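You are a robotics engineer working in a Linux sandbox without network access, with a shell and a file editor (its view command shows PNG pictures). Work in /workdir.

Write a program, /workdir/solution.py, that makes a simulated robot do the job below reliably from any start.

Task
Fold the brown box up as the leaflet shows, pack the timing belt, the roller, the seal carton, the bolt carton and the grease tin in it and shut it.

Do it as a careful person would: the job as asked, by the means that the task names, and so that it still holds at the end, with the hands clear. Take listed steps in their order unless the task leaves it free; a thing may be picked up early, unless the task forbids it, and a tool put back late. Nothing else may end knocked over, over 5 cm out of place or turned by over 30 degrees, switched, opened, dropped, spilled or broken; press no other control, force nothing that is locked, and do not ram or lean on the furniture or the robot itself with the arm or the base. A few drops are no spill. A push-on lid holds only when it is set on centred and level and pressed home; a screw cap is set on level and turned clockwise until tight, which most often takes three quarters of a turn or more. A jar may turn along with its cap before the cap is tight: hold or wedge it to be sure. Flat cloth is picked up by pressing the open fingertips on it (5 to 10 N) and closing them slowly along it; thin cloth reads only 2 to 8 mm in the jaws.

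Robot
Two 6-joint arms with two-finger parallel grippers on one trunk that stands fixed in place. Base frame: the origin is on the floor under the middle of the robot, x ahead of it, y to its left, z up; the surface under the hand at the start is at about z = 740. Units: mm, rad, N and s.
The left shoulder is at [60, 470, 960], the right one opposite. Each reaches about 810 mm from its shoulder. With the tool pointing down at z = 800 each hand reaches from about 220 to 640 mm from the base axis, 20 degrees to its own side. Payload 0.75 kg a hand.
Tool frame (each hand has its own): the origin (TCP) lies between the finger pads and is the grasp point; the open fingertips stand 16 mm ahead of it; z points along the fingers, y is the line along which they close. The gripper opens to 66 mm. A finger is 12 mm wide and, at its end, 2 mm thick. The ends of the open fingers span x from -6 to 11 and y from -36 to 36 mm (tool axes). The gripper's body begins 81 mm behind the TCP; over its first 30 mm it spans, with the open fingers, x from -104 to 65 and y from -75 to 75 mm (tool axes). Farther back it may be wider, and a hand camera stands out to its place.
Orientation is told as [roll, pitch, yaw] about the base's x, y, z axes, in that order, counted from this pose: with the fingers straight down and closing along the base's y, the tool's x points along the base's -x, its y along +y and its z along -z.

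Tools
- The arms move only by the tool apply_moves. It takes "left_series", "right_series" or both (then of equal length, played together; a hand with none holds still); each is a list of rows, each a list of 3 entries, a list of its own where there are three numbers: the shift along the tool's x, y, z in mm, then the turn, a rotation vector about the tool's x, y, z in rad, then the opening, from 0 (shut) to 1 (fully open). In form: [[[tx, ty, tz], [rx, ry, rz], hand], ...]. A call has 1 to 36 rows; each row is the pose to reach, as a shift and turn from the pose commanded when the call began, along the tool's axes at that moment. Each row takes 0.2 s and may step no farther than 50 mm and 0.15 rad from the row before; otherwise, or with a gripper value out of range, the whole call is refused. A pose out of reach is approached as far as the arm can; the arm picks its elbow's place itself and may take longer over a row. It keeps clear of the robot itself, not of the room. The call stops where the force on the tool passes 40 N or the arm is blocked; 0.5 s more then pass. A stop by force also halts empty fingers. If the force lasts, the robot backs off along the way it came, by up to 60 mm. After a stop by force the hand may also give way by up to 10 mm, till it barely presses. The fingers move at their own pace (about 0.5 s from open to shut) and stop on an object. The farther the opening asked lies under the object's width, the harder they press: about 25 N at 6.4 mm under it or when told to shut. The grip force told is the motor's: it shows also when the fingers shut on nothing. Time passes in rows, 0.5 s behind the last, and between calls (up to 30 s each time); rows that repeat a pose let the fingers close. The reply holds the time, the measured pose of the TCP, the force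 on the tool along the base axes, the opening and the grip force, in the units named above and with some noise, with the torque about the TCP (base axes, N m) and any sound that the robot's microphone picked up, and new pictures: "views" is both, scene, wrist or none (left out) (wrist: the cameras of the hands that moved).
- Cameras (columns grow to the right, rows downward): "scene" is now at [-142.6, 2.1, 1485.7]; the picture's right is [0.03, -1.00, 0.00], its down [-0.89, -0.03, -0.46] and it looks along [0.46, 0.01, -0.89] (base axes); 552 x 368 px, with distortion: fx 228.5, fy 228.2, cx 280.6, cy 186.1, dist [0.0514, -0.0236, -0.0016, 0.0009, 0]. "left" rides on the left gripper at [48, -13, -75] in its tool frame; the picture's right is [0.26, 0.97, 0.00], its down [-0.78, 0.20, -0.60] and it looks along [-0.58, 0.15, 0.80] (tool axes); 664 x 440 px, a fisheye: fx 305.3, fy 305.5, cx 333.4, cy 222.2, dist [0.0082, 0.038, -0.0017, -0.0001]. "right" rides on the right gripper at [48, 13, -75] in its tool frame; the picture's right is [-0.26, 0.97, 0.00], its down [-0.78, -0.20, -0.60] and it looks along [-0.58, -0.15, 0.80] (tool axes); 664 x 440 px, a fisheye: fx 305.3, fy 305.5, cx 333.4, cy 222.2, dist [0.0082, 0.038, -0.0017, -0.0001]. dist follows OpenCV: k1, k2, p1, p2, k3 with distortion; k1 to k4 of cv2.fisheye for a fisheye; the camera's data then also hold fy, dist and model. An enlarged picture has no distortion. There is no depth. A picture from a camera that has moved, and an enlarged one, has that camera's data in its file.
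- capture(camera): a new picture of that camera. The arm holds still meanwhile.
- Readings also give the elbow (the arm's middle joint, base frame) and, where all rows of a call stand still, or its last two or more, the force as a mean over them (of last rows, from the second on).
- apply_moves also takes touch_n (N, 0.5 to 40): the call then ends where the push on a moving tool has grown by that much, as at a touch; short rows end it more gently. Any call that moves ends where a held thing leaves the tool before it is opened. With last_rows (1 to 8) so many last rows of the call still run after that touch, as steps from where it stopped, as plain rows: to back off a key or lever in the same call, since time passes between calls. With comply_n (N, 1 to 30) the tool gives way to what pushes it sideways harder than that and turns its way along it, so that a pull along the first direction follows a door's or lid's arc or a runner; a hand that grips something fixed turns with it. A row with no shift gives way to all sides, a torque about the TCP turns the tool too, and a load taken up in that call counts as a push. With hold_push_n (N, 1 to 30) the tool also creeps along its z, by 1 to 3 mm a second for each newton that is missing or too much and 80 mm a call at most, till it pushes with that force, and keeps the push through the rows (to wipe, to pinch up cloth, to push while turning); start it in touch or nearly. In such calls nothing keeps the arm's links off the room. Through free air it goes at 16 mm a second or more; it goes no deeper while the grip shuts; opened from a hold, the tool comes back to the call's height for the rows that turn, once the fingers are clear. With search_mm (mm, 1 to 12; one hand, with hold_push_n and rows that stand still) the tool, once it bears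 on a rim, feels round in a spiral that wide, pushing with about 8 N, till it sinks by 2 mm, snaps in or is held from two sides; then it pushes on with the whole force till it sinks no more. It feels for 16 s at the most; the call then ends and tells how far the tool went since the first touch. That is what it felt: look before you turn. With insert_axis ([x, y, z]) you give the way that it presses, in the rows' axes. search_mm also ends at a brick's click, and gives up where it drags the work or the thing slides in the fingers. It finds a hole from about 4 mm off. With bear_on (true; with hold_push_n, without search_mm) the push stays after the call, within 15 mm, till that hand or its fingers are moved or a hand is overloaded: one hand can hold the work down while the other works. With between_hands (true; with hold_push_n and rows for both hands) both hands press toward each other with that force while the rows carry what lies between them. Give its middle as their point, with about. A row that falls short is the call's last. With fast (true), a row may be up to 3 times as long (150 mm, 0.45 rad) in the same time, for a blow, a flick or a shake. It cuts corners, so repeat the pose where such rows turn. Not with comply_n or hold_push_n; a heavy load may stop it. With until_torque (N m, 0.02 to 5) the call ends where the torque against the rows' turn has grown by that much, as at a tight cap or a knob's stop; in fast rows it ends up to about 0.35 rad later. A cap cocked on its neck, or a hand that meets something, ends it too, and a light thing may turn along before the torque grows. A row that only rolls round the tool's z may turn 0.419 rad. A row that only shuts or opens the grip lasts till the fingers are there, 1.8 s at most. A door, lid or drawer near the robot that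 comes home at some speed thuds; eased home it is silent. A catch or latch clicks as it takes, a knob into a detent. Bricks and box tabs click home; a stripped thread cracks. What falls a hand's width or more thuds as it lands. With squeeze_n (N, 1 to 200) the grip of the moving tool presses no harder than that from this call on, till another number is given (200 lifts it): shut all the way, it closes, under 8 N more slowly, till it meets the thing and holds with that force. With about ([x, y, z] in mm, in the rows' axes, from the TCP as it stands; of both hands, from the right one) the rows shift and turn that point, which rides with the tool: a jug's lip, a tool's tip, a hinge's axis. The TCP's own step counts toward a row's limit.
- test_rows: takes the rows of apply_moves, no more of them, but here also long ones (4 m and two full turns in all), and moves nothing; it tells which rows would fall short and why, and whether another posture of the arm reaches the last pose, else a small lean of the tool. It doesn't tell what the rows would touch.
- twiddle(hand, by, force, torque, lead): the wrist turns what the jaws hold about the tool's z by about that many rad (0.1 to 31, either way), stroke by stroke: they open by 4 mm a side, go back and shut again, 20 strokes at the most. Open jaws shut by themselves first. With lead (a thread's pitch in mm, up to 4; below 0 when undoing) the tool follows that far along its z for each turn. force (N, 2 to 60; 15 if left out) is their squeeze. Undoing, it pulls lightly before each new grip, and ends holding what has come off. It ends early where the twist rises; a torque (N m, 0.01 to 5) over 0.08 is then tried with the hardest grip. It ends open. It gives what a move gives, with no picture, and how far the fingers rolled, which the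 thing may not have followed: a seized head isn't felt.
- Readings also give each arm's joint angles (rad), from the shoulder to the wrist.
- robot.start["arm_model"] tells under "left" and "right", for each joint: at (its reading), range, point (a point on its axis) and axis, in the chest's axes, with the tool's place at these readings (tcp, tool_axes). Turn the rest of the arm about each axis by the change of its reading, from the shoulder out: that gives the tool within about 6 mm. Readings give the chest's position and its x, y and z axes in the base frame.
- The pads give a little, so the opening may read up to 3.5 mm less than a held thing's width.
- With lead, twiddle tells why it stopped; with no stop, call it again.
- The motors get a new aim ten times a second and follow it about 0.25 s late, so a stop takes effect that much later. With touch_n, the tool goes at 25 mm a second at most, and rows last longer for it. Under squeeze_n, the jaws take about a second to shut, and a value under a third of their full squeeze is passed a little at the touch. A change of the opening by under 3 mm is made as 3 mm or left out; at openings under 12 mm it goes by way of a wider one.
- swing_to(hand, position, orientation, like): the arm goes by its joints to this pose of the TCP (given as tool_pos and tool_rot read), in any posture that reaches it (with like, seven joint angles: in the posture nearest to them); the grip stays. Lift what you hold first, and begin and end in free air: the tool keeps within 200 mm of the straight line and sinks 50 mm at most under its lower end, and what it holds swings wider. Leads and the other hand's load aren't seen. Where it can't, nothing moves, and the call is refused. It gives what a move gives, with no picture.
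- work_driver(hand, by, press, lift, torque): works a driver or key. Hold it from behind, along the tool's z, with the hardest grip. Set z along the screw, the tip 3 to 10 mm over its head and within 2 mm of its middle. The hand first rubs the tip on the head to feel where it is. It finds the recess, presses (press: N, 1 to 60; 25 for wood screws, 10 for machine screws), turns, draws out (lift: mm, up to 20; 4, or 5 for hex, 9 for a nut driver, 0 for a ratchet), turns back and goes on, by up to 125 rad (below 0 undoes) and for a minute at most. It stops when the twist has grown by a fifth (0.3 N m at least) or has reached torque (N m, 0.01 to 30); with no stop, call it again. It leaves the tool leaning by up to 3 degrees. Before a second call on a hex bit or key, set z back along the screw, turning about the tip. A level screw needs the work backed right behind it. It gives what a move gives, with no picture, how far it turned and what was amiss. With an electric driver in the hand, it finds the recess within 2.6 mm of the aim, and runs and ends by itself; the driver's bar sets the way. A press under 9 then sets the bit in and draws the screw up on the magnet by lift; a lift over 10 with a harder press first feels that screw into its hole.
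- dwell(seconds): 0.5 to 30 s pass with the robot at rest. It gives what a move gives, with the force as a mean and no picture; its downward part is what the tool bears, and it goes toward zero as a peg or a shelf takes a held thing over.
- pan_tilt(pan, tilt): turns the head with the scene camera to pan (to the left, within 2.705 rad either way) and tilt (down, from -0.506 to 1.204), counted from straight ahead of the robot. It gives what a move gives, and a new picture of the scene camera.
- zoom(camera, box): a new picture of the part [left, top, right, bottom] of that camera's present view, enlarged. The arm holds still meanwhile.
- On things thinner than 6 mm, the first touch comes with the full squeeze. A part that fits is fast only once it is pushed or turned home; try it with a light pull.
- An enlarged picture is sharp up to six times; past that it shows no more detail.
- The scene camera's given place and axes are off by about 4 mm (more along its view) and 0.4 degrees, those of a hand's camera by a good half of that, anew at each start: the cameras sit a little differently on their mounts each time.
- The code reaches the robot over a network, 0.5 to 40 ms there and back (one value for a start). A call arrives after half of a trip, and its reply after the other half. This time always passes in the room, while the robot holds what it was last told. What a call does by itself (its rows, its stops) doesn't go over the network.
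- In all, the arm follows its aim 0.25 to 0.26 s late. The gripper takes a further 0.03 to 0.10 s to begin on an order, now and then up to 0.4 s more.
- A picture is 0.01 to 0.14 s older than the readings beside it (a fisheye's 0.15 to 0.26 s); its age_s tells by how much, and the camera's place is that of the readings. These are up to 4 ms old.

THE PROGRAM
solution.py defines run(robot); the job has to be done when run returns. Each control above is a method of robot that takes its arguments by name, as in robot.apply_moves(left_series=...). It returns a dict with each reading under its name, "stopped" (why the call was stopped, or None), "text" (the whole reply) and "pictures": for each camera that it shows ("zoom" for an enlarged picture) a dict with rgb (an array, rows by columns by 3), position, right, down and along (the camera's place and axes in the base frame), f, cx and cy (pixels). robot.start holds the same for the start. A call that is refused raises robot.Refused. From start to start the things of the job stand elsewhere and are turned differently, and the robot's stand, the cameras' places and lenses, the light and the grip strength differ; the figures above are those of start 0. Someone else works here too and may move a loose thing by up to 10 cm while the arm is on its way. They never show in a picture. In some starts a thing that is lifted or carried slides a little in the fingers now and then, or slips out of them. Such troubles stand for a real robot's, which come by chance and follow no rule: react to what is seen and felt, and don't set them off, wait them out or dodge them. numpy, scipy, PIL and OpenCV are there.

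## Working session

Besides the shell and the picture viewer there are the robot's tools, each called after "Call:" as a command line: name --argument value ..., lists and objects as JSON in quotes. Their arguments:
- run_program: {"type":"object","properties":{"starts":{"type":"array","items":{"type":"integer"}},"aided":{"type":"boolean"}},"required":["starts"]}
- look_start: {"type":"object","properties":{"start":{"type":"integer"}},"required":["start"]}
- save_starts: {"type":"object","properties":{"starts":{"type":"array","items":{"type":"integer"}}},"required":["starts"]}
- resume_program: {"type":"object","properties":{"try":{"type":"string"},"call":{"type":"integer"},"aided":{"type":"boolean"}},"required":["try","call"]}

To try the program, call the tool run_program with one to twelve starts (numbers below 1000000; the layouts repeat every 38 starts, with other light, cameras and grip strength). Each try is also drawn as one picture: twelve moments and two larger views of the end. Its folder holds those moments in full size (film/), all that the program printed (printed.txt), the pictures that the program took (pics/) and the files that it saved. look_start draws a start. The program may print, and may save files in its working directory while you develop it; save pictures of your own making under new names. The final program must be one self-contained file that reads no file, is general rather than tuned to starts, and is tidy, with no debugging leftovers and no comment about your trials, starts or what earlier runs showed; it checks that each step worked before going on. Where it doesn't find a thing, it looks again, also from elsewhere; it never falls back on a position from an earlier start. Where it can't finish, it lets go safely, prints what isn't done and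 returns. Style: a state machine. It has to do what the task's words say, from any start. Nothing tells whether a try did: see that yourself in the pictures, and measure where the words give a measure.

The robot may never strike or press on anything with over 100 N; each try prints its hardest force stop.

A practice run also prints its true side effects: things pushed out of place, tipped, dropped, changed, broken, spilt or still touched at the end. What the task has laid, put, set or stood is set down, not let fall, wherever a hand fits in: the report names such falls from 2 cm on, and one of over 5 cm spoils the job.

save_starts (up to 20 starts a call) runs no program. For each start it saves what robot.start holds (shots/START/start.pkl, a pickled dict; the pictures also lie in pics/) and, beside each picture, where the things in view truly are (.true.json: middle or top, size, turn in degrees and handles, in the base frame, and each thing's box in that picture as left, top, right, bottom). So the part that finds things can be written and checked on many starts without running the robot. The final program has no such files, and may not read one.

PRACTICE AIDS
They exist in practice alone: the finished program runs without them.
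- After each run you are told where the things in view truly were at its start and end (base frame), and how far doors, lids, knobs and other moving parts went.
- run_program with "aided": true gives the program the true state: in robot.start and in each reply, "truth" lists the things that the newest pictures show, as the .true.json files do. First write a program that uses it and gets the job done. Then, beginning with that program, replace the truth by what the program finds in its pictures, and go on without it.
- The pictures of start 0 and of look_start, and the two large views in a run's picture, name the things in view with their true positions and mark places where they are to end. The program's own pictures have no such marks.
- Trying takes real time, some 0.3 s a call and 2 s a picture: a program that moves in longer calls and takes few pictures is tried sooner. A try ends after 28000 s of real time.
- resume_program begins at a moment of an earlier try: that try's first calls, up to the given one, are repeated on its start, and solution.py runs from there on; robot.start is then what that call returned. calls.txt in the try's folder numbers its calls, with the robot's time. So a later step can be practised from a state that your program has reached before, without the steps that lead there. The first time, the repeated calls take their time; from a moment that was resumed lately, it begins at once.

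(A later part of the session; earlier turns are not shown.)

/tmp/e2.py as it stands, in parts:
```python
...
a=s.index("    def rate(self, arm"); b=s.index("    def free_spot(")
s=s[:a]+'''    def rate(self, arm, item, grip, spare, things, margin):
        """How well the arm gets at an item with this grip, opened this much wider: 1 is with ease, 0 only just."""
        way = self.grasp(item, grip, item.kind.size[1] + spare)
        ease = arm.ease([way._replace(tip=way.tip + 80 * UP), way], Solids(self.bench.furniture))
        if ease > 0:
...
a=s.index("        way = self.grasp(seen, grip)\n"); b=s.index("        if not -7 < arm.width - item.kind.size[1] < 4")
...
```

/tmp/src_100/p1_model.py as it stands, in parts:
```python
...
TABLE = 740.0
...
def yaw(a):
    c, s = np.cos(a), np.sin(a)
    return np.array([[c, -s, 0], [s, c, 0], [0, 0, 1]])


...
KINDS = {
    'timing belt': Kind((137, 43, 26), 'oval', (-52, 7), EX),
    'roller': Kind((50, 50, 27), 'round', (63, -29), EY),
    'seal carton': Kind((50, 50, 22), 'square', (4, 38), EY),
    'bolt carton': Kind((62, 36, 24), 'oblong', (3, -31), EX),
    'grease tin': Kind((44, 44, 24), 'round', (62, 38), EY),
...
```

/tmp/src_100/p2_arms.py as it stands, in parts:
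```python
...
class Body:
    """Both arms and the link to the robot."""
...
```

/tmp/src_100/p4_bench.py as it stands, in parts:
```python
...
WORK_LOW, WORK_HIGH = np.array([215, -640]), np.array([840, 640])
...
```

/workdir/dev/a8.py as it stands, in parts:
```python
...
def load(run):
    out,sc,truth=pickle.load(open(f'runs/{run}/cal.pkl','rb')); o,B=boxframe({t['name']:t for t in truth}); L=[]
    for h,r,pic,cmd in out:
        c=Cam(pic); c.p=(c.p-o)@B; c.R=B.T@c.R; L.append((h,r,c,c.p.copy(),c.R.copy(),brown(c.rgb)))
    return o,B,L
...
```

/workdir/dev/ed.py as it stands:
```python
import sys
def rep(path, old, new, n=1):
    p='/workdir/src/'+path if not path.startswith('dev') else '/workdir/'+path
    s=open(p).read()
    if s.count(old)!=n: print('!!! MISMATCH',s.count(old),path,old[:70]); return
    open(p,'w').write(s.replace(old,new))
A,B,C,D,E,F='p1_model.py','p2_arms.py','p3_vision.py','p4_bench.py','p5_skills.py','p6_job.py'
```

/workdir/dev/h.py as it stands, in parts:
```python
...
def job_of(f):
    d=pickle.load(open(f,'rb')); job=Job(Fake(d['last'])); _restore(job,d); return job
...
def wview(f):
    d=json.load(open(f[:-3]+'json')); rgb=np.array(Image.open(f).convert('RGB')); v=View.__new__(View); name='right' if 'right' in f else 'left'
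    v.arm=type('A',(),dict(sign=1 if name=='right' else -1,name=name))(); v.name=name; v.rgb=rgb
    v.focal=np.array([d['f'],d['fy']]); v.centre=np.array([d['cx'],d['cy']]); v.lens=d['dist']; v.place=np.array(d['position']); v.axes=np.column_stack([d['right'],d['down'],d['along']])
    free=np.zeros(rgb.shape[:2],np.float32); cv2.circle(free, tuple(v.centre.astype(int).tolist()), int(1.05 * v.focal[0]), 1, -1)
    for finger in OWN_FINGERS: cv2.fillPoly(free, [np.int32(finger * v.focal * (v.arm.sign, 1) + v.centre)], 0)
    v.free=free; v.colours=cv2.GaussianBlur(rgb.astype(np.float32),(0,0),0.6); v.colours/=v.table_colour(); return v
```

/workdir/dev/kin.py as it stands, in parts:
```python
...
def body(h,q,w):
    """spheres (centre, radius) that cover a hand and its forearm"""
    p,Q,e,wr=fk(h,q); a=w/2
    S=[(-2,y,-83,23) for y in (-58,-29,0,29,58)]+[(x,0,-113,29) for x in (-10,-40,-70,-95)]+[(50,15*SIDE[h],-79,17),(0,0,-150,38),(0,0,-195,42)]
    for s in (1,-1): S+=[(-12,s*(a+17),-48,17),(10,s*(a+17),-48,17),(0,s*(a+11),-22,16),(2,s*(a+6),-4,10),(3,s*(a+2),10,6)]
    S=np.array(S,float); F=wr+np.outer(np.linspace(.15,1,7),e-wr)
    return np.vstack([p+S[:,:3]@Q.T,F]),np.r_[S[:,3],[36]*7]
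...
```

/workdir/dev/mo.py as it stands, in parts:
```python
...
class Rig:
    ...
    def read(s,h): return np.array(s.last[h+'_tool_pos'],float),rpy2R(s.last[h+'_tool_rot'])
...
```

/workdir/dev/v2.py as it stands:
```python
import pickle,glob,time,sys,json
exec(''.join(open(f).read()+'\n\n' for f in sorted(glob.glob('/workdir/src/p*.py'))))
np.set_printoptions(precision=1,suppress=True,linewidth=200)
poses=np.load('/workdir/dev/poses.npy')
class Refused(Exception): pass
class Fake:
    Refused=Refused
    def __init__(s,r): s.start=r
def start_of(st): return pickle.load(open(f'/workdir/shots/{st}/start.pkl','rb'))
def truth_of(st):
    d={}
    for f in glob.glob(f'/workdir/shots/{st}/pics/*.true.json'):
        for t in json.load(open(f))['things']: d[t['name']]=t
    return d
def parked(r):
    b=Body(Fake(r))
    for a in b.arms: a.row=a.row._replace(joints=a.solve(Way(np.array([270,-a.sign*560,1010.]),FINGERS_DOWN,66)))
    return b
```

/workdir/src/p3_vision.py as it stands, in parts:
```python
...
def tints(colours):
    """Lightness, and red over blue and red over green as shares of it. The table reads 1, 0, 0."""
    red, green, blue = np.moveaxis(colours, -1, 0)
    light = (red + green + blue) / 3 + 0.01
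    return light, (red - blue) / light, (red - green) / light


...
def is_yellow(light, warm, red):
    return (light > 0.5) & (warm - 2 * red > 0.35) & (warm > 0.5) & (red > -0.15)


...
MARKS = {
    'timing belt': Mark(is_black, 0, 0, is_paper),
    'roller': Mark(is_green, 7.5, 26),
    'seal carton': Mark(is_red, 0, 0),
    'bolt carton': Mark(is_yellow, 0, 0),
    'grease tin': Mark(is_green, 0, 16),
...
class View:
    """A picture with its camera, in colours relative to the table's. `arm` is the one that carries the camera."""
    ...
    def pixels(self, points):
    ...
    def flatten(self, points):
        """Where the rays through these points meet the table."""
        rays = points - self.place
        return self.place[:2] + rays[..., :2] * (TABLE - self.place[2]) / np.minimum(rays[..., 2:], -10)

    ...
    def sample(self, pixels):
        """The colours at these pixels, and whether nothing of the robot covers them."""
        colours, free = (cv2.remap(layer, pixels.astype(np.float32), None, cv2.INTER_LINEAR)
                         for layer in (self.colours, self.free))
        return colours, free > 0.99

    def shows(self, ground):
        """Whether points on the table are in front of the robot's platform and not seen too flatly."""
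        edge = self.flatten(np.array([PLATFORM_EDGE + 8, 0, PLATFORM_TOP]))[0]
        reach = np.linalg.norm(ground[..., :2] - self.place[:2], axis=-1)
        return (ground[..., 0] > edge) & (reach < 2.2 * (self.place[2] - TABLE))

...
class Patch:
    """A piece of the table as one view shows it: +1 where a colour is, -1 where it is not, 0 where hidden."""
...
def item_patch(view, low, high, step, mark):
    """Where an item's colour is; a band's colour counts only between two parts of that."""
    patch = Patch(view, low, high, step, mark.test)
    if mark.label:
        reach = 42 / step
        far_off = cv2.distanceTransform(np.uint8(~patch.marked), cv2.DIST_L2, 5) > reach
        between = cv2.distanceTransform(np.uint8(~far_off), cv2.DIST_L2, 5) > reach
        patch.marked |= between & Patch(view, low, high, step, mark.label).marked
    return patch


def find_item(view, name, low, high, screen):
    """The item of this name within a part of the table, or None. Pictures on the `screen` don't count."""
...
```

View /workdir/runs/114_start9/pics/008_zoom.png

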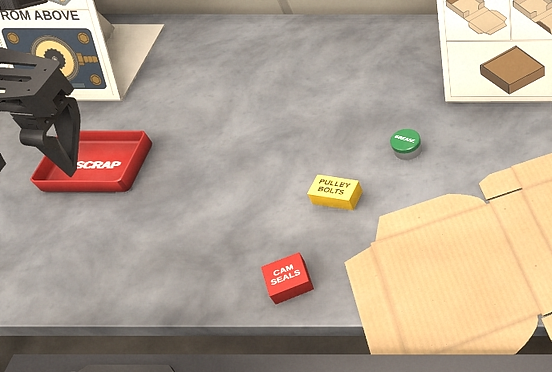

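```bash
cd /workdir && sed -n '56,125p' src/p3_vision.py; cat dev/h.py | head -50; python3 - <<'EOF'
import cv2, numpy as np
im = cv2.imread('/workdir/runs/114_start9/pics/008_zoom.png')[..., ::-1]
print(im[178:181, 312:318].reshape(-1,3).mean(0), im[193:196, 348:353].reshape(-1,3).mean(0), im[202:205, 325:340].reshape(-1,3).mean(0), 'table', im[100:150, 200:350].reshape(-1,3).mean(0), 'card', im[260:300, 400:480].reshape(-1,3).mean(0))
EOF
```

```text
class View:
    """A picture with its camera, in colours relative to the table's. `arm` is the one that carries the camera."""

    def __init__(self, picture, errors, arms, arm=None):
        self.arm, self.name = arm, arm.name if arm else 'scene'
        self.focal = np.array([picture['f'], picture.get('fy', picture['f'])])
        self.centre, self.lens = np.array([picture['cx'], picture['cy']]), picture.get('dist', np.zeros(5))
        u, _, v = np.linalg.svd(np.column_stack([picture['right'], picture['down'], picture['along']]))
        self.given = np.array(picture['position'], float), u @ v
        if arm:
            self.joints = arm.joints() - arm.offsets
            place, axes = arm.forward(self.joints)[:2]
            self.given = (self.given[0] - place) @ axes, axes.T @ self.given[1]
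        self.correct(errors)
        self.free = self.unhidden(picture['rgb'].shape[:2], [other for other in arms if other is not arm])
        self.colours = cv2.GaussianBlur(picture['rgb'].astype(np.float32), (0, 0), 0.6)
        self.colours /= self.table_colour()

    def correct(self, errors):
        """Place the camera. The errors are its shift and turn, and for a hand's camera the joints' zero errors."""
        self.place, self.axes = self.given[0] + errors[:3], rotation(errors[3:6]) @ self.given[1]
        if self.arm:
            place, axes = self.arm.forward(self.joints + errors[6:])[:2]
            self.place, self.axes = place + axes @ self.place, axes @ self.axes

    def pixels(self, points):
        seen, k = (points - self.place) @ self.axes, self.lens
        if self.arm:
            radius = np.hypot(seen[..., :1], seen[..., 1:2]) + 1e-9
            angle = np.arctan2(radius, seen[..., 2:])
            flat = seen[..., :2] / radius * angle * np.polyval([*k[::-1], 1], angle ** 2)
        else:
            flat = seen[..., :2] / np.maximum(seen[..., 2:], 1)
            flat = flat * np.polyval([k[4], k[1], k[0], 1], np.minimum((flat ** 2).sum(-1, keepdims=True), 3))
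        return flat * self.focal + self.centre

    def flatten(self, points):
        """Where the rays through these points meet the table."""
        rays = points - self.place
        return self.place[:2] + rays[..., :2] * (TABLE - self.place[2]) / np.minimum(rays[..., 2:], -10)

    def unhidden(self, shape, arms):
        free = np.ones(shape, np.float32)
        if self.arm:
            free[:] = 0
            cv2.circle(free, tuple(self.centre.astype(int).tolist()), int(1.05 * self.focal[0]), 1, -1)
            for finger in OWN_FINGERS:
                cv2.fillPoly(free, [np.int32(finger * self.focal * (self.arm.sign, 1) + self.centre)], 0)
        ring = heading(np.arange(0, 360, 36)).T
        for *centre, radius in np.vstack([arm.spheres() for arm in arms]):
            ray = unit(centre - self.place)
            if ray @ self.axes[:, 2] > 0.3:
                across = unit(np.cross(ray, self.axes[:, 0]))
                limb = centre + (radius + 5) * ring @ [across, np.cross(ray, across)]
                cv2.fillConvexPoly(free, np.int32(self.pixels(limb)), 0)
        return free

    def hide(self, corners):
        pixels = self.pixels(corners)
        if np.abs(pixels).max() < 2000:
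            cv2.fillConvexPoly(self.free, cv2.convexHull(np.int32(pixels)), 0)

    def sample(self, pixels):
        """The colours at these pixels, and whether nothing of the robot covers them."""
        colours, free = (cv2.remap(layer, pixels.astype(np.float32), None, cv2.INTER_LINEAR)
                         for layer in (self.colours, self.free))
        return colours, free > 0.99

    def shows(self, ground):
        """Whether points on the table are in front of the robot's platform and not seen too flatly."""
exec(open('/workdir/dev/v2.py').read())
from PIL import Image
_d=open('/workdir/dev/dbg.py').read()
_N=[0]; _SEEN={}
exec(_d[_d.index('def _restore'):_d.index('_attempt0 =')])
def job_of(f):
    d=pickle.load(open(f,'rb')); job=Job(Fake(d['last'])); _restore(job,d); return job
def pic(run,n):
    f=glob.glob(f'/workdir/runs/{run}*/pics/{n}_*.png')[0]
    d=json.load(open(f[:-3]+'json')); d['rgb']=np.array(Image.open(f).convert('RGB')); return d
def zview(job,run,n): return View(pic(run,n),job.bench.errors['scene'],job.body.arms)
def load_look(run,k):
    d=pickle.load(open(glob.glob(f'/workdir/runs/{run}*/look{k:03d}.pkl')[0],'rb')); views=[]
    for x in d['views']:
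        v=View.__new__(View); v.__dict__.update(x); v.rgb=cv2.imdecode(x['rgb'],1); v.free=np.float32(cv2.imdecode(x['free'],0))
        v.arm=None if x['name']=='scene' else type('A',(),dict(sign=1 if x['name']=='right' else -1,name=x['name']))()
        v.colours=cv2.GaussianBlur(v.rgb.astype(np.float32),(0,0),0.6); v.colours/=v.table_colour(); views.append(v)
    d['views']=views; d['box']=Box(*d['got'][0],d['got'][1]); d['before']=Box(*d['place'],d['angles']); return d
def overlay(v,box,size=(660,440)):
    im=cv2.resize(v.rgb,None,fx=2,fy=2,interpolation=cv2.INTER_CUBIC)
    if box:
        for c in box.corners():
            for p in v.pixels(c): 
                if np.abs(p).max()<2000: cv2.circle(im,tuple(np.int32(p*2+.5).tolist()),2,(0,255,0),-1)
    return cv2.resize(im,size,interpolation=cv2.INTER_AREA)
def wview(f):
    d=json.load(open(f[:-3]+'json')); rgb=np.array(Image.open(f).convert('RGB')); v=View.__new__(View); name='right' if 'right' in f else 'left'
    v.arm=type('A',(),dict(sign=1 if name=='right' else -1,name=name))(); v.name=name; v.rgb=rgb
    v.focal=np.array([d['f'],d['fy']]); v.centre=np.array([d['cx'],d['cy']]); v.lens=d['dist']; v.place=np.array(d['position']); v.axes=np.column_stack([d['right'],d['down'],d['along']])
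    free=np.zeros(rgb.shape[:2],np.float32); cv2.circle(free, tuple(v.centre.astype(int).tolist()), int(1.05 * v.focal[0]), 1, -1)
    for finger in OWN_FINGERS: cv2.fillPoly(free, [np.int32(finger * v.focal * (v.arm.sign, 1) + v.centre)], 0)
    v.free=free; v.colours=cv2.GaussianBlur(rgb.astype(np.float32),(0,0),0.6); v.colours/=v.table_colour(); return v
[227.11111111 221.         166.11111111] [241.6        231.6        128.86666667] [213.64444444 163.44444444  44.04444444] table [178.5664     172.79386667 167.7376    ] card [254.183125  220.224375  161.5640625]
```

```bash
cd /workdir && ls shots | tr '\n' ' '; ls shots/1 shots/1/pics; cat dev/v2.py | head -30; python3 -c "
import json; d=json.load(open('/workdir/shots/1/pics/000_scene.true.json')); print(json.dumps(d)[:900])"
```

```text
0 1 10 11 12 13 14 15 16 17 18 19 2 20 21 22 23 24 25 3 4 5 6 7 8 9 shots/1:
pics
start.pkl

shots/1/pics:
000_left.json
000_left.png
000_left.true.json
000_right.json
000_right.png
000_right.true.json
000_scene.json
000_scene.png
000_scene.true.json
import pickle,glob,time,sys,json
exec(''.join(open(f).read()+'\n\n' for f in sorted(glob.glob('/workdir/src/p*.py'))))
np.set_printoptions(precision=1,suppress=True,linewidth=200)
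poses=np.load('/workdir/dev/poses.npy')
class Refused(Exception): pass
class Fake:
    Refused=Refused
    def __init__(s,r): s.start=r
def start_of(st): return pickle.load(open(f'/workdir/shots/{st}/start.pkl','rb'))
def truth_of(st):
    d={}
    for f in glob.glob(f'/workdir/shots/{st}/pics/*.true.json'):
        for t in json.load(open(f))['things']: d[t['name']]=t
    return d
def parked(r):
    b=Body(Fake(r))
    for a in b.arms: a.row=a.row._replace(joints=a.solve(Way(np.array([270,-a.sign*560,1010.]),FINGERS_DOWN,66)))
    return b
{"time_s": 0.0, "things": [{"name": "brown box", "centre": [422.0, -105.0, 741.0], "size": [203.0, 183.0, 3.0], "yaw": -4.0, "tilt": 0, "foot_top_z": [740.0, 743.0], "box": [285, 153, 338, 202]}, {"name": "timing belt", "centre": [437.0, -501.0, 753.0], "size": [137.0, 43.0, 26.0], "yaw": -66.0, "tilt": 0, "foot_top_z": [740.0, 766.0], "box": [404, 163, 441, 184]}, {"name": "brown box inside", "top": [422.0, -104.0, 743.0], "size": [176.0, 146.0], "yaw": -4.0}, {"name": "roller", "centre": [279.0, -335.0, 753.0], "size": [50.0, 50.0, 27.0], "yaw": -10.0, "tilt": 0, "foot_top_z": [740.0, 767.0], "box": [375, 202, 394, 219]}, {"name": "seal carton", "centre": [477.0, 392.0, 751.0], "size": [50.0, 50.0, 22.0], "yaw": 101.0, "tilt": 0, "foot_top_z": [740.0, 762.0], "box": [173, 152, 190, 166]}, {"name": "bolt carton", "centre": [693.0, 340.0, 752.0], "size": [62.0, 36.0, 24.0], "yaw": -98.0,
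```

Call:
save_starts --starts '[38,39,40,41,42,43,44,45,46,47,48,49,50,51,52,53,54,55,56,57]'

```text
shots/38: start.pkl, pics/000_scene.true.json, pics/000_right.true.json, pics/000_left.true.json
shots/39: start.pkl, pics/000_scene.true.json, pics/000_right.true.json, pics/000_left.true.json
shots/40: start.pkl, pics/000_scene.true.json, pics/000_right.true.json, pics/000_left.true.json
shots/41: start.pkl, pics/000_scene.true.json, pics/000_right.true.json, pics/000_left.true.json
shots/42: start.pkl, pics/000_scene.true.json, pics/000_right.true.json, pics/000_left.true.json
shots/43: start.pkl, pics/000_scene.true.json, pics/000_right.true.json, pics/000_left.true.json
shots/44: start.pkl, pics/000_scene.true.json, pics/000_right.true.json, pics/000_left.true.json
shots/45: start.pkl, pics/000_scene.true.json, pics/000_right.true.json, pics/000_left.true.json
shots/46: start.pkl, pics/000_scene.true.json, pics/000_right.true.json, pics/000_left.true.json
shots/47: start.pkl, pics/000_scene.true.json, pics/000_right.true.json, pics/000_left.true.json
shots/48: start.pkl, pics/000_scene.true.json, pics/000_right.true.json, pics/000_left.true.json
shots/49: start.pkl, pics/000_scene.true.json, pics/000_right.true.json, pics/000_left.true.json
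shots/50: start.pkl, pics/000_scene.true.json, pics/000_right.true.json, pics/000_left.true.json
shots/51: start.pkl, pics/000_scene.true.json, pics/000_right.true.json, pics/000_left.true.json
shots/52: start.pkl, pics/000_scene.true.json, pics/000_right.true.json, pics/000_left.true.json
shots/53: start.pkl, pics/000_scene.true.json, pics/000_right.true.json, pics/000_left.true.json
shots/54: start.pkl, pics/000_scene.true.json, pics/000_right.true.json, pics/000_left.true.json
shots/55: start.pkl, pics/000_scene.true.json, pics/000_right.true.json, pics/000_left.true.json
shots/56: start.pkl, pics/000_scene.true.json, pics/000_right.true.json, pics/000_left.true.json
shots/57: start.pkl, pics/000_scene.true.json, pics/000_right.true.json, pics/000_left.true.json
```

Call:
save_starts --starts '[76,77,78,79,80,81,82,83,84,85,86,87,88,89,90,91,92,93,94,95]'

```text
shots/76: start.pkl, pics/000_scene.true.json, pics/000_right.true.json, pics/000_left.true.json
shots/77: start.pkl, pics/000_scene.true.json, pics/000_right.true.json, pics/000_left.true.json
shots/78: start.pkl, pics/000_scene.true.json, pics/000_right.true.json, pics/000_left.true.json
shots/79: start.pkl, pics/000_scene.true.json, pics/000_right.true.json, pics/000_left.true.json
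shots/80: start.pkl, pics/000_scene.true.json, pics/000_right.true.json, pics/000_left.true.json
shots/81: start.pkl, pics/000_scene.true.json, pics/000_right.true.json, pics/000_left.true.json
shots/82: start.pkl, pics/000_scene.true.json, pics/000_right.true.json, pics/000_left.true.json
shots/83: start.pkl, pics/000_scene.true.json, pics/000_right.true.json, pics/000_left.true.json
shots/84: start.pkl, pics/000_scene.true.json, pics/000_right.true.json, pics/000_left.true.json
shots/85: start.pkl, pics/000_scene.true.json, pics/000_right.true.json, pics/000_left.true.json
shots/86: start.pkl, pics/000_scene.true.json, pics/000_right.true.json, pics/000_left.true.json
shots/87: start.pkl, pics/000_scene.true.json, pics/000_right.true.json, pics/000_left.true.json
shots/88: start.pkl, pics/000_scene.true.json, pics/000_right.true.json, pics/000_left.true.json
shots/89: start.pkl, pics/000_scene.true.json, pics/000_right.true.json, pics/000_left.true.json
shots/90: start.pkl, pics/000_scene.true.json, pics/000_right.true.json, pics/000_left.true.json
shots/91: start.pkl, pics/000_scene.true.json, pics/000_right.true.json, pics/000_left.true.json
shots/92: start.pkl, pics/000_scene.true.json, pics/000_right.true.json, pics/000_left.true.json
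shots/93: start.pkl, pics/000_scene.true.json, pics/000_right.true.json, pics/000_left.true.json
shots/94: start.pkl, pics/000_scene.true.json, pics/000_right.true.json, pics/000_left.true.json
shots/95: start.pkl, pics/000_scene.true.json, pics/000_right.true.json, pics/000_left.true.json
```

Call:
save_starts --starts '[58,59,60,61,62,63,96,97,98,99,100,101,114,115,116,117,118,119,120,121]'

```text
shots/58: start.pkl, pics/000_scene.true.json, pics/000_right.true.json, pics/000_left.true.json
shots/59: start.pkl, pics/000_scene.true.json, pics/000_right.true.json, pics/000_left.true.json
shots/60: start.pkl, pics/000_scene.true.json, pics/000_right.true.json, pics/000_left.true.json
shots/61: start.pkl, pics/000_scene.true.json, pics/000_right.true.json, pics/000_left.true.json
shots/62: start.pkl, pics/000_scene.true.json, pics/000_right.true.json, pics/000_left.true.json
shots/63: start.pkl, pics/000_scene.true.json, pics/000_right.true.json, pics/000_left.true.json
shots/96: start.pkl, pics/000_scene.true.json, pics/000_right.true.json, pics/000_left.true.json
shots/97: start.pkl, pics/000_scene.true.json, pics/000_right.true.json, pics/000_left.true.json
shots/98: start.pkl, pics/000_scene.true.json, pics/000_right.true.json, pics/000_left.true.json
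shots/99: start.pkl, pics/000_scene.true.json, pics/000_right.true.json, pics/000_left.true.json
shots/100: start.pkl, pics/000_scene.true.json, pics/000_right.true.json, pics/000_left.true.json
shots/101: start.pkl, pics/000_scene.true.json, pics/000_right.true.json, pics/000_left.true.json
shots/114: start.pkl, pics/000_scene.true.json, pics/000_right.true.json, pics/000_left.true.json
shots/115: start.pkl, pics/000_scene.true.json, pics/000_right.true.json, pics/000_left.true.json
shots/116: start.pkl, pics/000_scene.true.json, pics/000_right.true.json, pics/000_left.true.json
shots/117: start.pkl, pics/000_scene.true.json, pics/000_right.true.json, pics/000_left.true.json
shots/118: start.pkl, pics/000_scene.true.json, pics/000_right.true.json, pics/000_left.true.json
shots/119: start.pkl, pics/000_scene.true.json, pics/000_right.true.json, pics/000_left.true.json
shots/120: start.pkl, pics/000_scene.true.json, pics/000_right.true.json, pics/000_left.true.json
shots/121: start.pkl, pics/000_scene.true.json, pics/000_right.true.json, pics/000_left.true.json
```

```bash
cd /workdir && cat > dev/col.py <<'EOF'
exec(open('/workdir/dev/v2.py').read())
np.set_printoptions(precision=2)
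rows = {}
for st in sorted(map(int, __import__('os').listdir('/workdir/shots'))):
    r = start_of(st); T = truth_of(st); b = Body(Fake(r))
    for cam, arm in ('scene', None), ('left', b.left), ('right', b.right):
        try: v = View(r['pictures'][cam], np.zeros(12 if arm else 6), b.arms, arm)
        except Trouble as e: print(st, cam, e); continue
        for n in [*KINDS, 'brown box']:
            if n not in T: continue
            t = T[n]; c = np.array(t['centre']); sz = np.array(t['size'])
            k = {'roller': .55, 'brown box': .8}.get(n, .75)
            g = np.array([[c + yaw(np.radians(t['yaw'])) @ (x * sz[0] * k / 2, y * sz[1] * k / 2, sz[2] / 2) for x in np.linspace(-1, 1, 9)] for y in np.linspace(-1, 1, 9)])
            col, free = v.sample(v.pixels(g))
            if free.mean() < 0.95 or not v.shows(g).all(): continue
            ti = np.array(tints(col.reshape(-1, 3))); test = is_card if n == 'brown box' else MARKS[n].test
            sat = np.ptp(col.reshape(-1, 3), axis=1) / ti[0]; sel = sat >= np.median(sat)
            rows.setdefault((n, cam == 'scene'), []).append((test(*ti).mean(), st, cam, np.median(ti[:, sel], axis=1)))
for k, v in rows.items():
    v.sort(key=lambda e: e[0]); A = np.array([e[3] for e in v])
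    print(k, len(v), 'min', A.min(0), 'max', A.max(0), 'w-2r', np.percentile(A[:, 1] - 2 * A[:, 2], (0, 5, 50, 95, 100)))
    if k[0] != 'timing belt': print('     ', [(round(float(e[0]), 2), e[1], e[2][0], e[3].round(2).tolist()) for e in v[:4]])
EOF
python3 dev/col.py
```

```text
('timing belt', True) 58 min [0.33 0.07 0.02] max [1.71 0.16 0.07] w-2r [-0.03 -0.02  0.03  0.05  0.06]
('seal carton', True) 71 min [0.7  0.9  0.86] max [1.21 1.4  1.31] w-2r [-1.23 -1.19 -1.04 -0.84 -0.8 ]
      [(0.54, 90, 's', [1.0, 1.059999942779541, 1.0]), (0.7, 62, 's', [1.0299999713897705, 0.9900000095367432, 0.9300000071525574]), (0.7, 85, 's', [1.0800000429153442, 0.9800000190734863, 0.9100000262260437]), (0.77, 9, 's', [0.9599999785423279, 0.9200000166893005, 0.8600000143051147])]
('bolt carton', True) 62 min [1.07 0.54 0.04] max [1.43 1.28 0.31] w-2r [0.42 0.54 0.61 0.66 0.69]
      [(0.42, 63, 's', [1.2100000381469727, 0.5400000214576721, 0.05999999865889549]), (0.64, 101, 's', [1.2699999809265137, 0.7099999785423279, 0.05999999865889549]), (0.65, 97, 's', [1.2599999904632568, 0.8100000023841858, 0.10999999940395355]), (0.72, 9, 's', [1.309999942779541, 0.6399999856948853, 0.03999999910593033])]
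('grease tin', True) 53 min [ 0.74 -0.15 -0.58] max [ 1.08 -0.07 -0.33] w-2r [0.57 0.68 0.88 0.97 1.02]
      [(0.49, 90, 's', [1.0, -0.10000000149011612, -0.33000001311302185]), (0.73, 77, 's', [0.9200000166893005, -0.07999999821186066, -0.4000000059604645]), (0.81, 101, 's', [0.8799999952316284, -0.10999999940395355, -0.49000000953674316]), (0.84, 18, 's', [0.8399999737739563, -0.10999999940395355, -0.5099999904632568])]
('brown box', True) 67 min [1.19 0.42 0.17] max [1.5  0.5  0.22] w-2r [0.04 0.05 0.07 0.08 0.08]
      [(1.0, 0, 's', [1.3700000047683716, 0.46000000834465027, 0.1899999976158142]), (1.0, 1, 's', [1.350000023841858, 0.47999998927116394, 0.20999999344348907]), (1.0, 2, 's', [1.2899999618530273, 0.4699999988079071, 0.20000000298023224]), (1.0, 3, 's', [1.350000023841858, 0.49000000953674316, 0.20999999344348907])]
('bolt carton', False) 40 min [0.68 0.04 0.01] max [1.46 1.31 0.32] w-2r [-0.01  0.05  0.58  0.67  0.7 ]
      [(0.0, 23, 'l', [0.7699999809265137, 0.11999999731779099, 0.03999999910593033]), (0.0, 99, 'l', [0.800000011920929, 0.12999999523162842, 0.03999999910593033]), (0.05, 46, 'l', [0.9300000071525574, 0.03999999910593033, 0.029999999329447746]), (0.17, 8, 'l', [0.800000011920929, 0.5, 0.1599999964237213])]
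('grease tin', False) 59 min [ 0.57 -0.17 -0.7 ] max [1.12 0.01 0.01] w-2r [-0.02 -0.01  0.75  1.15  1.23]
      [(0.0, 23, 'l', [0.9200000166893005, 0.009999999776482582, 0.0]), (0.0, 25, 'l', [1.0299999713897705, 0.009999999776482582, 0.009999999776482582]), (0.0, 46, 'l', [0.9800000190734863, -0.009999999776482582, -0.009999999776482582]), (0.0, 63, 'l', [1.0199999809265137, 0.009999999776482582, 0.009999999776482582])]
('roller', False) 52 min [ 0.73 -0.11 -0.41] max [1.19 0.07 0.02] w-2r [-0.    0.01  0.26  0.63  0.71]
      [(0.0, 38, 'r', [0.7799999713897705, 0.009999999776482582, 0.0]), (0.0, 114, 'r', [0.8999999761581421, 0.029999999329447746, 0.009999999776482582]), (0.01, 46, 'r', [0.9700000286102295, 0.009999999776482582, 0.009999999776482582]), (0.05, 94, 'r', [0.7599999904632568, 0.05999999865889549, 0.019999999552965164])]
('roller', True) 79 min [ 0.66 -0.07 -0.27] max [ 1.    0.01 -0.11] w-2r [0.24 0.3  0.39 0.47 0.49]
      [(0.22, 91, 's', [1.0, 0.009999999776482582, -0.10999999940395355]), (0.23, 45, 's', [0.8500000238418579, 0.0, -0.11999999731779099]), (0.36, 23, 's', [0.9200000166893005, -0.009999999776482582, -0.14000000059604645]), (0.37, 116, 's', [0.8999999761581421, 0.0, -0.17000000178813934])]
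('seal carton', False) 52 min [0.55 0.01 0.01] max [1.17 1.53 1.43] w-2r [-1.34 -1.28 -1.05 -0.03 -0.01]
      [(0.06, 99, 'l', [1.0299999713897705, 0.009999999776482582, 0.009999999776482582]), (0.07, 23, 'l', [0.9900000095367432, 0.009999999776482582, 0.009999999776482582]), (0.11, 85, 'l', [1.0800000429153442, 0.009999999776482582, 0.009999999776482582]), (0.15, 47, 'l', [1.090000033378601, 0.03999999910593033, 0.03999999910593033])]
('timing belt', False) 21 min [ 0.4  -0.01 -0.  ] max [1.75 0.51 0.27] w-2r [-0.03 -0.02  0.04  0.05  0.05]
('brown box', False) 2 min [1.46 0.46 0.19] max [1.59 0.47 0.2 ] w-2r [0.06 0.06 0.07 0.07 0.07]
      [(0.99, 42, 'r', [1.590000033378601, 0.4699999988079071, 0.20000000298023224]), (1.0, 101, 'r', [1.4600000381469727, 0.46000000834465027, 0.1899999976158142])]
```

```bash
cd /workdir && python3 - <<'EOF'
exec(open('/workdir/dev/ed.py').read())
rep(C, "(warm - 2 * red > 0.35) & (warm > 0.5) & (red > -0.15)", "(warm - 2 * red > 0.27) & (warm > 0.33) & (red > -0.15)")
EOF
for r in 114_start18 114_start13 114_start4 114_start15 114_start7 114_start16; do echo "## $r"; grep -B3 -A2 "MISSING\|not in the fingers" runs/$r/printed.txt | cut -c1-150 | head -22; done
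```

```text
## 114_start18
  look2[58] s q=1.00 at [ 349.6 -150.9    8.4] err [1.6 6.7 1.2]
  spot s timing belt [ 469.8 -458.6  740. ] [7.8 8.4 1.7]
  plan[59] ('timing belt', np.float64(0.97), 'right', (90, 0), array([ 440., -460.,  740.]))
  spot r timing belt MISSING ([462.0, -467.0, 753.0], 0)
Failed to raise the far side: the timing belt is not where it was.
== raise the far side @call 64 t=118
  look3[65] s q=1.00 at [ 349.6 -150.9    8.4] err [1.6 6.7 1.2]
  spot s timing belt [ 469.7 -458.6  740. ] [7.7 8.4 1.7]
  plan[66] ('timing belt', np.float64(0.97), 'right', (90, 0), array([ 440., -460.,  740.]))
  spot r timing belt MISSING ([462.0, -467.0, 753.0], 0)
  look4[82] s q=1.00 at [ 349.6 -150.9    8.4] err [1.6 6.7 1.2]
  spot s seal carton [568.7 209.7 740. ] [-6.3  9.7  1.9]
## 114_start13
Failed to pack the grease tin: a part slipped out of the fingers.
== pack the grease tin @call 958 t=1882
  look92[959] s q=0.99 at [376.5 -20.4   0.4] err [3.7 5.  0.5]
  spot s grease tin MISSING ([544.0, 183.0, 752.0], 0)
  spot s grease tin [545.4 188.6 740. ] [  1.4   5.6 -15. ]
  plan[961] ('grease tin', np.float64(0.83), 'left', (180, 30), array([438.3,  17.9, 743. ]))
## 114_start4
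  plan[784] ('bolt carton', 0.85, 'left', (90, 30), array([378.5, -51.6, 743. ]))
  spot l bolt carton [318.4 371.2 740. ] [-3.6  0.2 -1. ]
  look72[802] s q=0.99 at [375.6 -20.6  -0.2] err [-7.  -2.  -0.5]
  spot s bolt carton MISSING ([388.0, -52.0, 755.0], 0)
  spot s bolt carton MISSING ([388.0, -52.0, 755.0], 0)
  spot s bolt carton MISSING ([388.0, -52.0, 755.0], 0)
  spot s bolt carton [380.3 -54.1 743. ] [-7.7 -2.1 -0.6]
== pack the grease tin @call 807 t=1538
## 114_start15
  spot s bolt carton [516.  351.1 740. ] [-0.   3.1 -1.4]
  plan[59] ('bolt carton', np.float64(0.99), 'left', (90, 0), array([440., 410., 740.]))
  spot l bolt carton [516.5 350.2 740. ] [0.5 2.2 0.9]
Failed to raise the far side: the bolt carton is not in the fingers.
== raise the far side @call 69 t=122
  look3[70] s q=1.00 at [415.5 -85.7 -10.9] err [4.3 2.3 0.4]
## 114_start7
  spot s timing belt [ 382.  -397.4  740. ] [-1.   3.6  0. ]
  plan[60] ('timing belt', np.float64(0.96), 'right', (90, 0), array([ 400., -460.,  740.]))
  spot r timing belt [ 387.3 -399.6  740. ] [ 4.3  1.4 -0.6]
Failed to raise the far side: the timing belt is not in the fingers.
== raise the far side @call 70 t=127
  look3[71] s q=1.00 at [345.7 -78.   11.3] err [-2.9  3.   0.4]
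## 114_start16
  spot s roller [ 319.1 -381.   740. ] [ -2.9   2.  -21. ]
  plan[730] ('roller', 0.95, 'right', (90, 10), array([439.1, -52.3, 743. ]))
  spot r roller [ 318.9 -380.1  740. ] [ -3.1   2.9 -21. ]
Failed to pack the roller: the roller is not in the fingers.
== pack the roller @call 740 t=1439
  look71[741] s q=0.99 at [376.4 -22.8  -0.5] err [-3.8  2.   0.1]
```

```bash
cd /workdir && ls runs/114_start18/pics | sed -n '/^06[0-9]/p' | grep png; cat dev/mont.py | head -20; python3 dev/mont.py 114_start18 059 061; sed -n '/^==.*@call 64/,/near side/p' runs/114_start18/printed.txt | cut -c1-160 | head -50
```

```text
061_left.png
064_left.png
067_zoom.png
068_scene.png
069_zoom.png
import sys,glob
from PIL import Image
run=sys.argv[1]; fs=sorted(glob.glob(f'/workdir/runs/{run}*/pics/*.png'),key=lambda f:int(f.split('/')[-1].split('_')[0]))
sel=[fs[int(i)] for i in sys.argv[2:]]; print([f.split('/')[-1] for f in sel])
n=len(sel); c=2 if n<=4 else 3; w=1320//c; h=w*2//3
W=Image.new('RGB',(w*c,h*((n+c-1)//c)))
for i,f in enumerate(sel): W.paste(Image.open(f).resize((w,h)),(w*(i%c),h*(i//c)))
W.save('/tmp/a.png')
['229_zoom.png', '237_zoom.png']
== raise the far side @call 64 t=118
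  look3[65] s q=1.00 at [ 349.6 -150.9    8.4] err [1.6 6.7 1.2]
  spot s timing belt [ 469.7 -458.6  740. ] [7.7 8.4 1.7]
  plan[66] ('timing belt', np.float64(0.97), 'right', (90, 0), array([ 440., -460.,  740.]))
  spot r timing belt MISSING ([462.0, -467.0, 753.0], 0)
  look4[82] s q=1.00 at [ 349.6 -150.9    8.4] err [1.6 6.7 1.2]
  spot s seal carton [568.7 209.7 740. ] [-6.3  9.7  1.9]
  plan[83] ('seal carton', np.float64(0.68), 'left', (90, 20), array([460., 390., 740.]))
  spot l seal carton [568.9 211.4 740. ] [-6.1 11.4  1.9]
  look5[99] s q=1.00 at [ 349.6 -150.9    8.4] err [1.6 6.7 1.2]
  spot s grease tin [472.6 286.1 740. ] [-7.4  7.1 28. ]
  plan[100] ('grease tin', np.float64(0.91), 'left', (90, 0), array([400., 470., 740.]))
  spot l grease tin [471.2 288.7 740. ] [-8.8  9.7 28. ]
  look6[116] s q=1.00 at [ 349.7 -150.9    8.5] err [1.7 6.7 1.2]
  drag[123] [366. -60.   0.]
  look7[126] s q=0.99 at [368.6 -69.1   1. ] err [0.4 6.9 1. ]
  look8[133] r q=0.99 at [369.9 -70.6   1.2] err [0.7 7.  1.1] fs=-0/0 ffe=0/-0 fbe=1/0
  look9[145] r q=1.00 at [370.2 -71.    1.2] err [1.  7.2 1.2] fs=-0/0 ffe=-0/-0 fbe=1/0
Failed to raise the far side: the right hand cannot get to its work.
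== raise the far side @call 150 t=275
  look10[151] s q=0.99 at [370.  -70.7   1.3] err [0.6 6.9 1.1]
  look11[158] r q=1.00 at [370.8 -71.5   1.4] err [1.2 7.1 1.2] fs=0/0 ffe=-0/-0 fbe=1/0
  look12[170] r q=0.99 at [370.7 -71.7   1.5] err [0.9 7.1 0.9] fs=0/0 ffe=-0/-0 fbe=1/0
Failed to raise the far side: the right hand cannot get to its work.
== raise the far side @call 175 t=325
  look13[176] s q=0.99 at [370.6 -72.    1.4] err [0.8 7.  0.9]
  look14[183] r q=0.99 at [371.3 -72.7   1.5] err [0.9 7.1 1.1] fs=0/0 ffe=-0/-0 fbe=1/0
  look15[195] r q=0.99 at [371.2 -73.    1.5] err [0.8 7.2 1.1] fs=3/4 ffe=-0/-0 fbe=1/0
Failed to raise the far side: the right hand cannot get to its work.
== raise the far side @call 200 t=375
  look16[201] s q=0.99 at [371.7 -73.1   1.5] err [0.9 6.9 1. ]
  drag[208] [366. -60.   0.]
  look17[211] s q=0.99 at [369.7 -59.   -0.1] err [0.9 6.8 1.1]
  look18[218] r q=0.99 at [370.1 -60.1   0. ] err [0.7 7.1 1. ] fs=4/4 ffe=-0/-0 fbe=1/0
  look19[230] r q=0.99 at [368.6 -61.6  -0.8] err [1. 7. 1.] fs=25/24 ffe=-3/-0 fbe=0/0
  look20[249] r q=0.99 at [368.1 -62.2  -0.9] err [0.9 7.2 1. ] fs=92/91 ffe=-41/-40 fbe=-38/-40
== raise the near side @call 252 t=470
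== raise the far wing @call 648 t=1302
  look61[650] s q=0.99 at [371.6 -58.9   1.2] err [0.6 7.9 0.7]
  look62[657] l q=0.98 at [371.7 -58.    1.4] err [0.3 7.6 1.2] fwg=-2/0
  look63[669] l q=0.98 at [373.9 -55.3   2.7] err [1.1 8.3 1.7] fwg=1/3
  look64[681] l q=0.98 at [377.5 -50.8   5.3] err [2.5 9.2 2.7] fwg=16/20
  look65[693] l q=0.98 at [381.2 -46.9   7.5] err [ 4.  10.5  3.8] fwg=25/33
  look66[712] l q=0.98 at [385.5 -43.2   9.5] err [ 5.3 10.8  4.9] fwg=87/85
  look67[729] l q=0.98 at [385.7 -43.    9.6] err [ 5.3 11.   5.1] fwg=99/94
== raise the near wing @call 732 t=1433
  look68[735] s q=0.99 at [386.2 -43.5   9.2] err [ 5.6 10.7  4.6]
  drag[742] [399.5 -60.    0. ]
  look69[745] s q=0.99 at [393.6 -52.    3.8] err [ 3.4  6.  -1.2]
  drag[752] [399.5 -60.    0. ]
```

View /tmp/a.png

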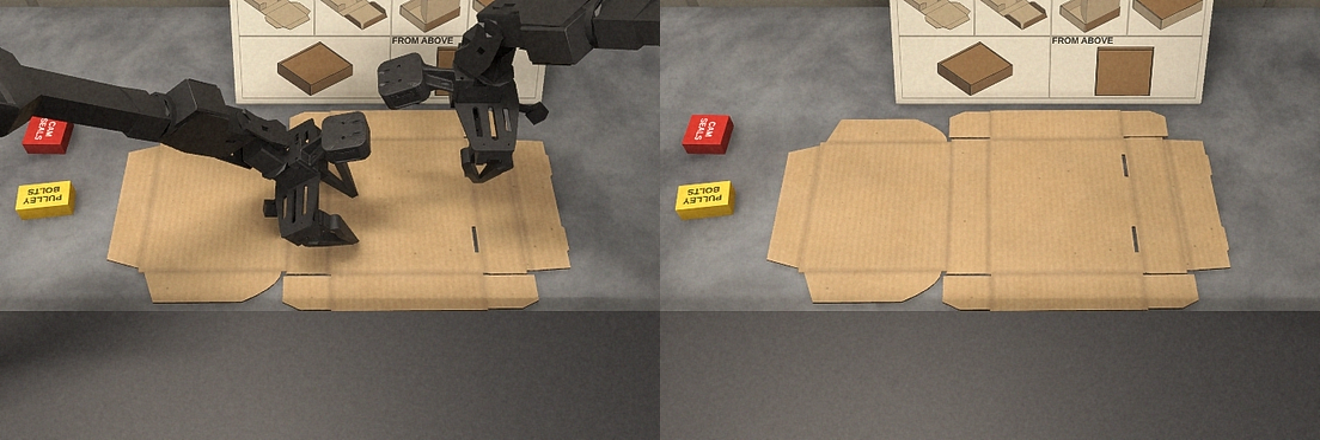

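```bash
cd /workdir && ls runs/114_start18/pics | grep png | sed -n '/^07[0-9]\|^08[0-9]/p' | tr '\n' ' '; sed -i 's/^sel=\[fs\[int(i)\] for i in sys.argv\[2:\]\]/sel=[glob.glob(f"\/workdir\/runs\/{run}*\/pics\/{i[1:]}_*.png")[0] if i[0]=="n" else fs[int(i)] for i in sys.argv[2:]]/' dev/mont.py; python3 dev/mont.py 114_start18 n$(ls runs/114_start18/pics | grep right.png | sed -n 12p | cut -c1-3) n$(ls runs/114_start18/pics | grep right.png | sed -n 13p | cut -c1-3)
```

```text
070_zoom.png 071_zoom.png 073_zoom.png 074_zoom.png 077_right.png 082_zoom.png 083_zoom.png 085_right.png ['077_right.png', '085_right.png']
```

View /tmp/a.png

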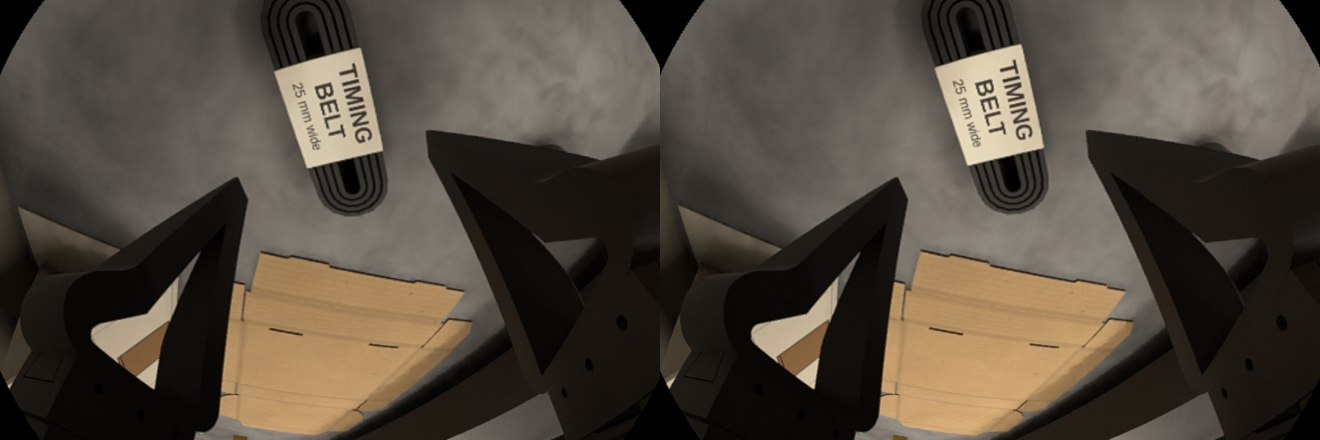

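```bash
cd /workdir && cat > /tmp/t3.py <<'EOF'
exec(open('/workdir/dev/h.py').read())
ims = []
for run in sys.argv[1:]:
    job = job_of(sorted(glob.glob(f'/workdir/runs/{run[:-4]}/st_*.pkl'), key=lambda f: float(f.split('st_')[1].split('_')[0]))[2])
    v = wview(glob.glob(f'/workdir/runs/{run[:-4]}/pics/{run[-3:]}_*.png')[0])
    c = v.flatten(v.place + v.axes @ (0, -0.5, 1) * 100)
    p = item_patch(v, c - 130, c + 130, 1, MARKS['timing belt'])
    col = v.sample(v.pixels(p.ground))[0]
    ims.append(np.hstack([np.clip(col * 120, 0, 255), np.dstack([p.marked * 255, p.known * 120, p.marked * 255])]))
    print(tints(v.colours[30, 280]), tints(v.colours[30, 250]), tints(v.colours[190, 330]), tints(v.colours[60, 230]), find_item(v, 'timing belt', c - 110, c + 110, np.r_[job.bench.leaflet, TABLE] + [(x, y, z) for x, z in ((0, 0), (135, 280)) for y in (-205, 205)]))
Image.fromarray(np.uint8(np.vstack(ims))).resize((1040, 520 * len(ims))).save('/tmp/a.png')
EOF
python3 /tmp/t3.py 114_start18:077
```

```text
(np.float32(0.099816926), np.float32(0.25085995), np.float32(0.1878508)) (np.float32(0.69211173), np.float32(0.017176716), np.float32(0.0033374934)) (np.float32(0.50349945), np.float32(0.049035557), np.float32(0.028557936)) (np.float32(1.0248653), np.float32(-0.011201912), np.float32(-9.549629e-05)) None
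```

View /tmp/a.png

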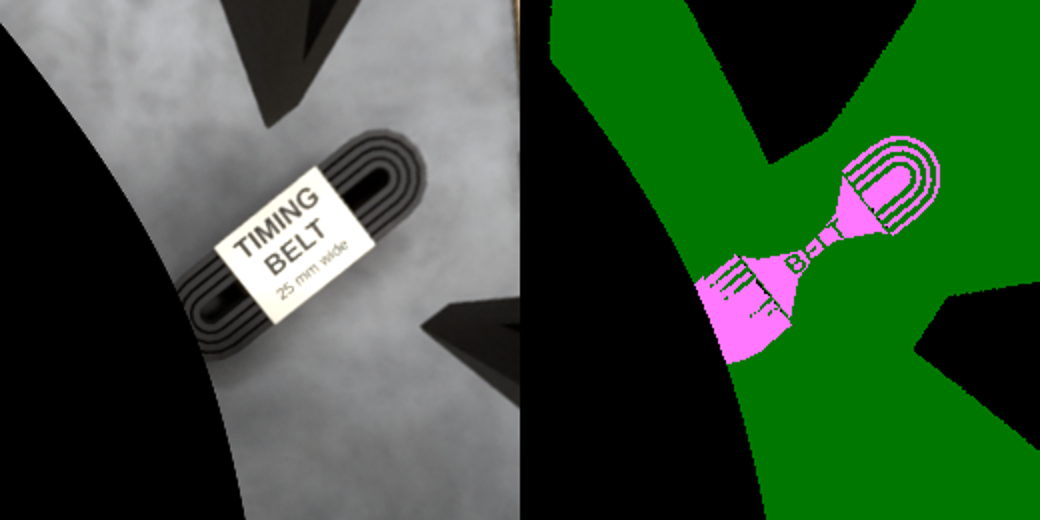

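```bash
cd /workdir && cp src/p3_vision.py /tmp/p3_old.py && python3 - <<'EOF'
exec(open('/workdir/dev/ed.py').read())
rep(C, """    if mark.label:
        reach = 42 / step
        far_off = cv2.distanceTransform(np.uint8(~patch.marked), cv2.DIST_L2, 5) > reach
        between = cv2.distanceTransform(np.uint8(~far_off), cv2.DIST_L2, 5) > reach
        patch.marked |= between & Patch(view, low, high, step, mark.label).marked
    return patch
""", """
    def bridged(reach):
        far_off = cv2.distanceTransform(np.uint8(~patch.marked), cv2.DIST_L2, 5) > reach / step
        return cv2.distanceTransform(np.uint8(~far_off), cv2.DIST_L2, 5) > reach / step

    if mark.label:
        patch.marked |= bridged(3) | bridged(55) & Patch(view, low, high, step, mark.label).marked
    return patch
""")
EOF
cat > dev/reg.py <<'EOF'
# old (/tmp/p3_old.py) against new item finding on a run's pictures
exec(open('/workdir/dev/h.py').read())
from multiprocessing import Pool
OLD = dict(globals()); exec(open('/tmp/p3_old.py').read(), OLD)
NAMES = sys.argv[2].split(',')
def one(run):
    sts = sorted(glob.glob(f'{run}/st_*.pkl'), key=lambda f: float(f.split('st_')[1].split('_')[0]))
    if len(sts) < 3: return []
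    job = job_of(sts[2]); out = []
    sheet = np.r_[job.bench.leaflet, TABLE] + [(x, y, z) for x, z in ((0, 0), (135, 280)) for y in (-205, 205)]
    fs = sorted(glob.glob(f'{run}/pics/*.png'), key=lambda f: int(f.split('/')[-1].split('_')[0]))
    for f in fs[4:]:
        try:
            if 'zoom' in f:
                d = json.load(open(f[:-3] + 'json')); d['rgb'] = np.array(Image.open(f).convert('RGB')); v = View(d, job.bench.errors['scene'], job.body.arms); lo, hi = WORK_LOW, WORK_HIGH
                if d['f'] < 800 and int(f.split('/')[-1].split('_')[0]) > 12: continue
            elif 'scene' in f: continue
            else:
                v = wview(f); c = v.flatten(v.place + v.axes @ (0, -0.5, 1) * 100); lo, hi = c - 110, c + 110
        except Trouble: continue
        for n in NAMES:
            a, b = OLD['find_item'](v, n, lo, hi, sheet), find_item(v, n, lo, hi, sheet)
            if a or b: out.append((f[14:], n, a and a.foot[:2], b and b.foot[:2]))
    return out
if __name__ == '__main__':
    res = sum(Pool(8).map(one, sorted(glob.glob('/workdir/runs/' + sys.argv[1]))), [])
    both = [r for r in res if r[2] is not None and r[3] is not None]
    print(len(both), 'both; shift', np.percentile([np.linalg.norm(r[2] - r[3]) for r in both], (50, 90, 99, 100)))
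    for r in res:
        if r[2] is None or r[3] is None or np.linalg.norm(r[2] - r[3]) > 3: print(*r)
EOF
nproc; time python3 dev/reg.py '114_start*' 'timing belt,bolt carton' 2>&1 | head -60
```

```text
2
237 both; shift [0.  0.  1.3 8.2]
114_start18/pics/077_right.png timing belt None [ 462.7 -474.3]
114_start18/pics/085_right.png timing belt None [ 461.3 -473.5]
114_start4/pics/010_zoom.png timing belt [ 639.6 -333.3] [ 647.3 -330.4]
114_start9/pics/278_zoom.png timing belt None [ 665.5 -357.2]
real	0m53.533s
user	1m35.126s
sys	0m8.830s
```

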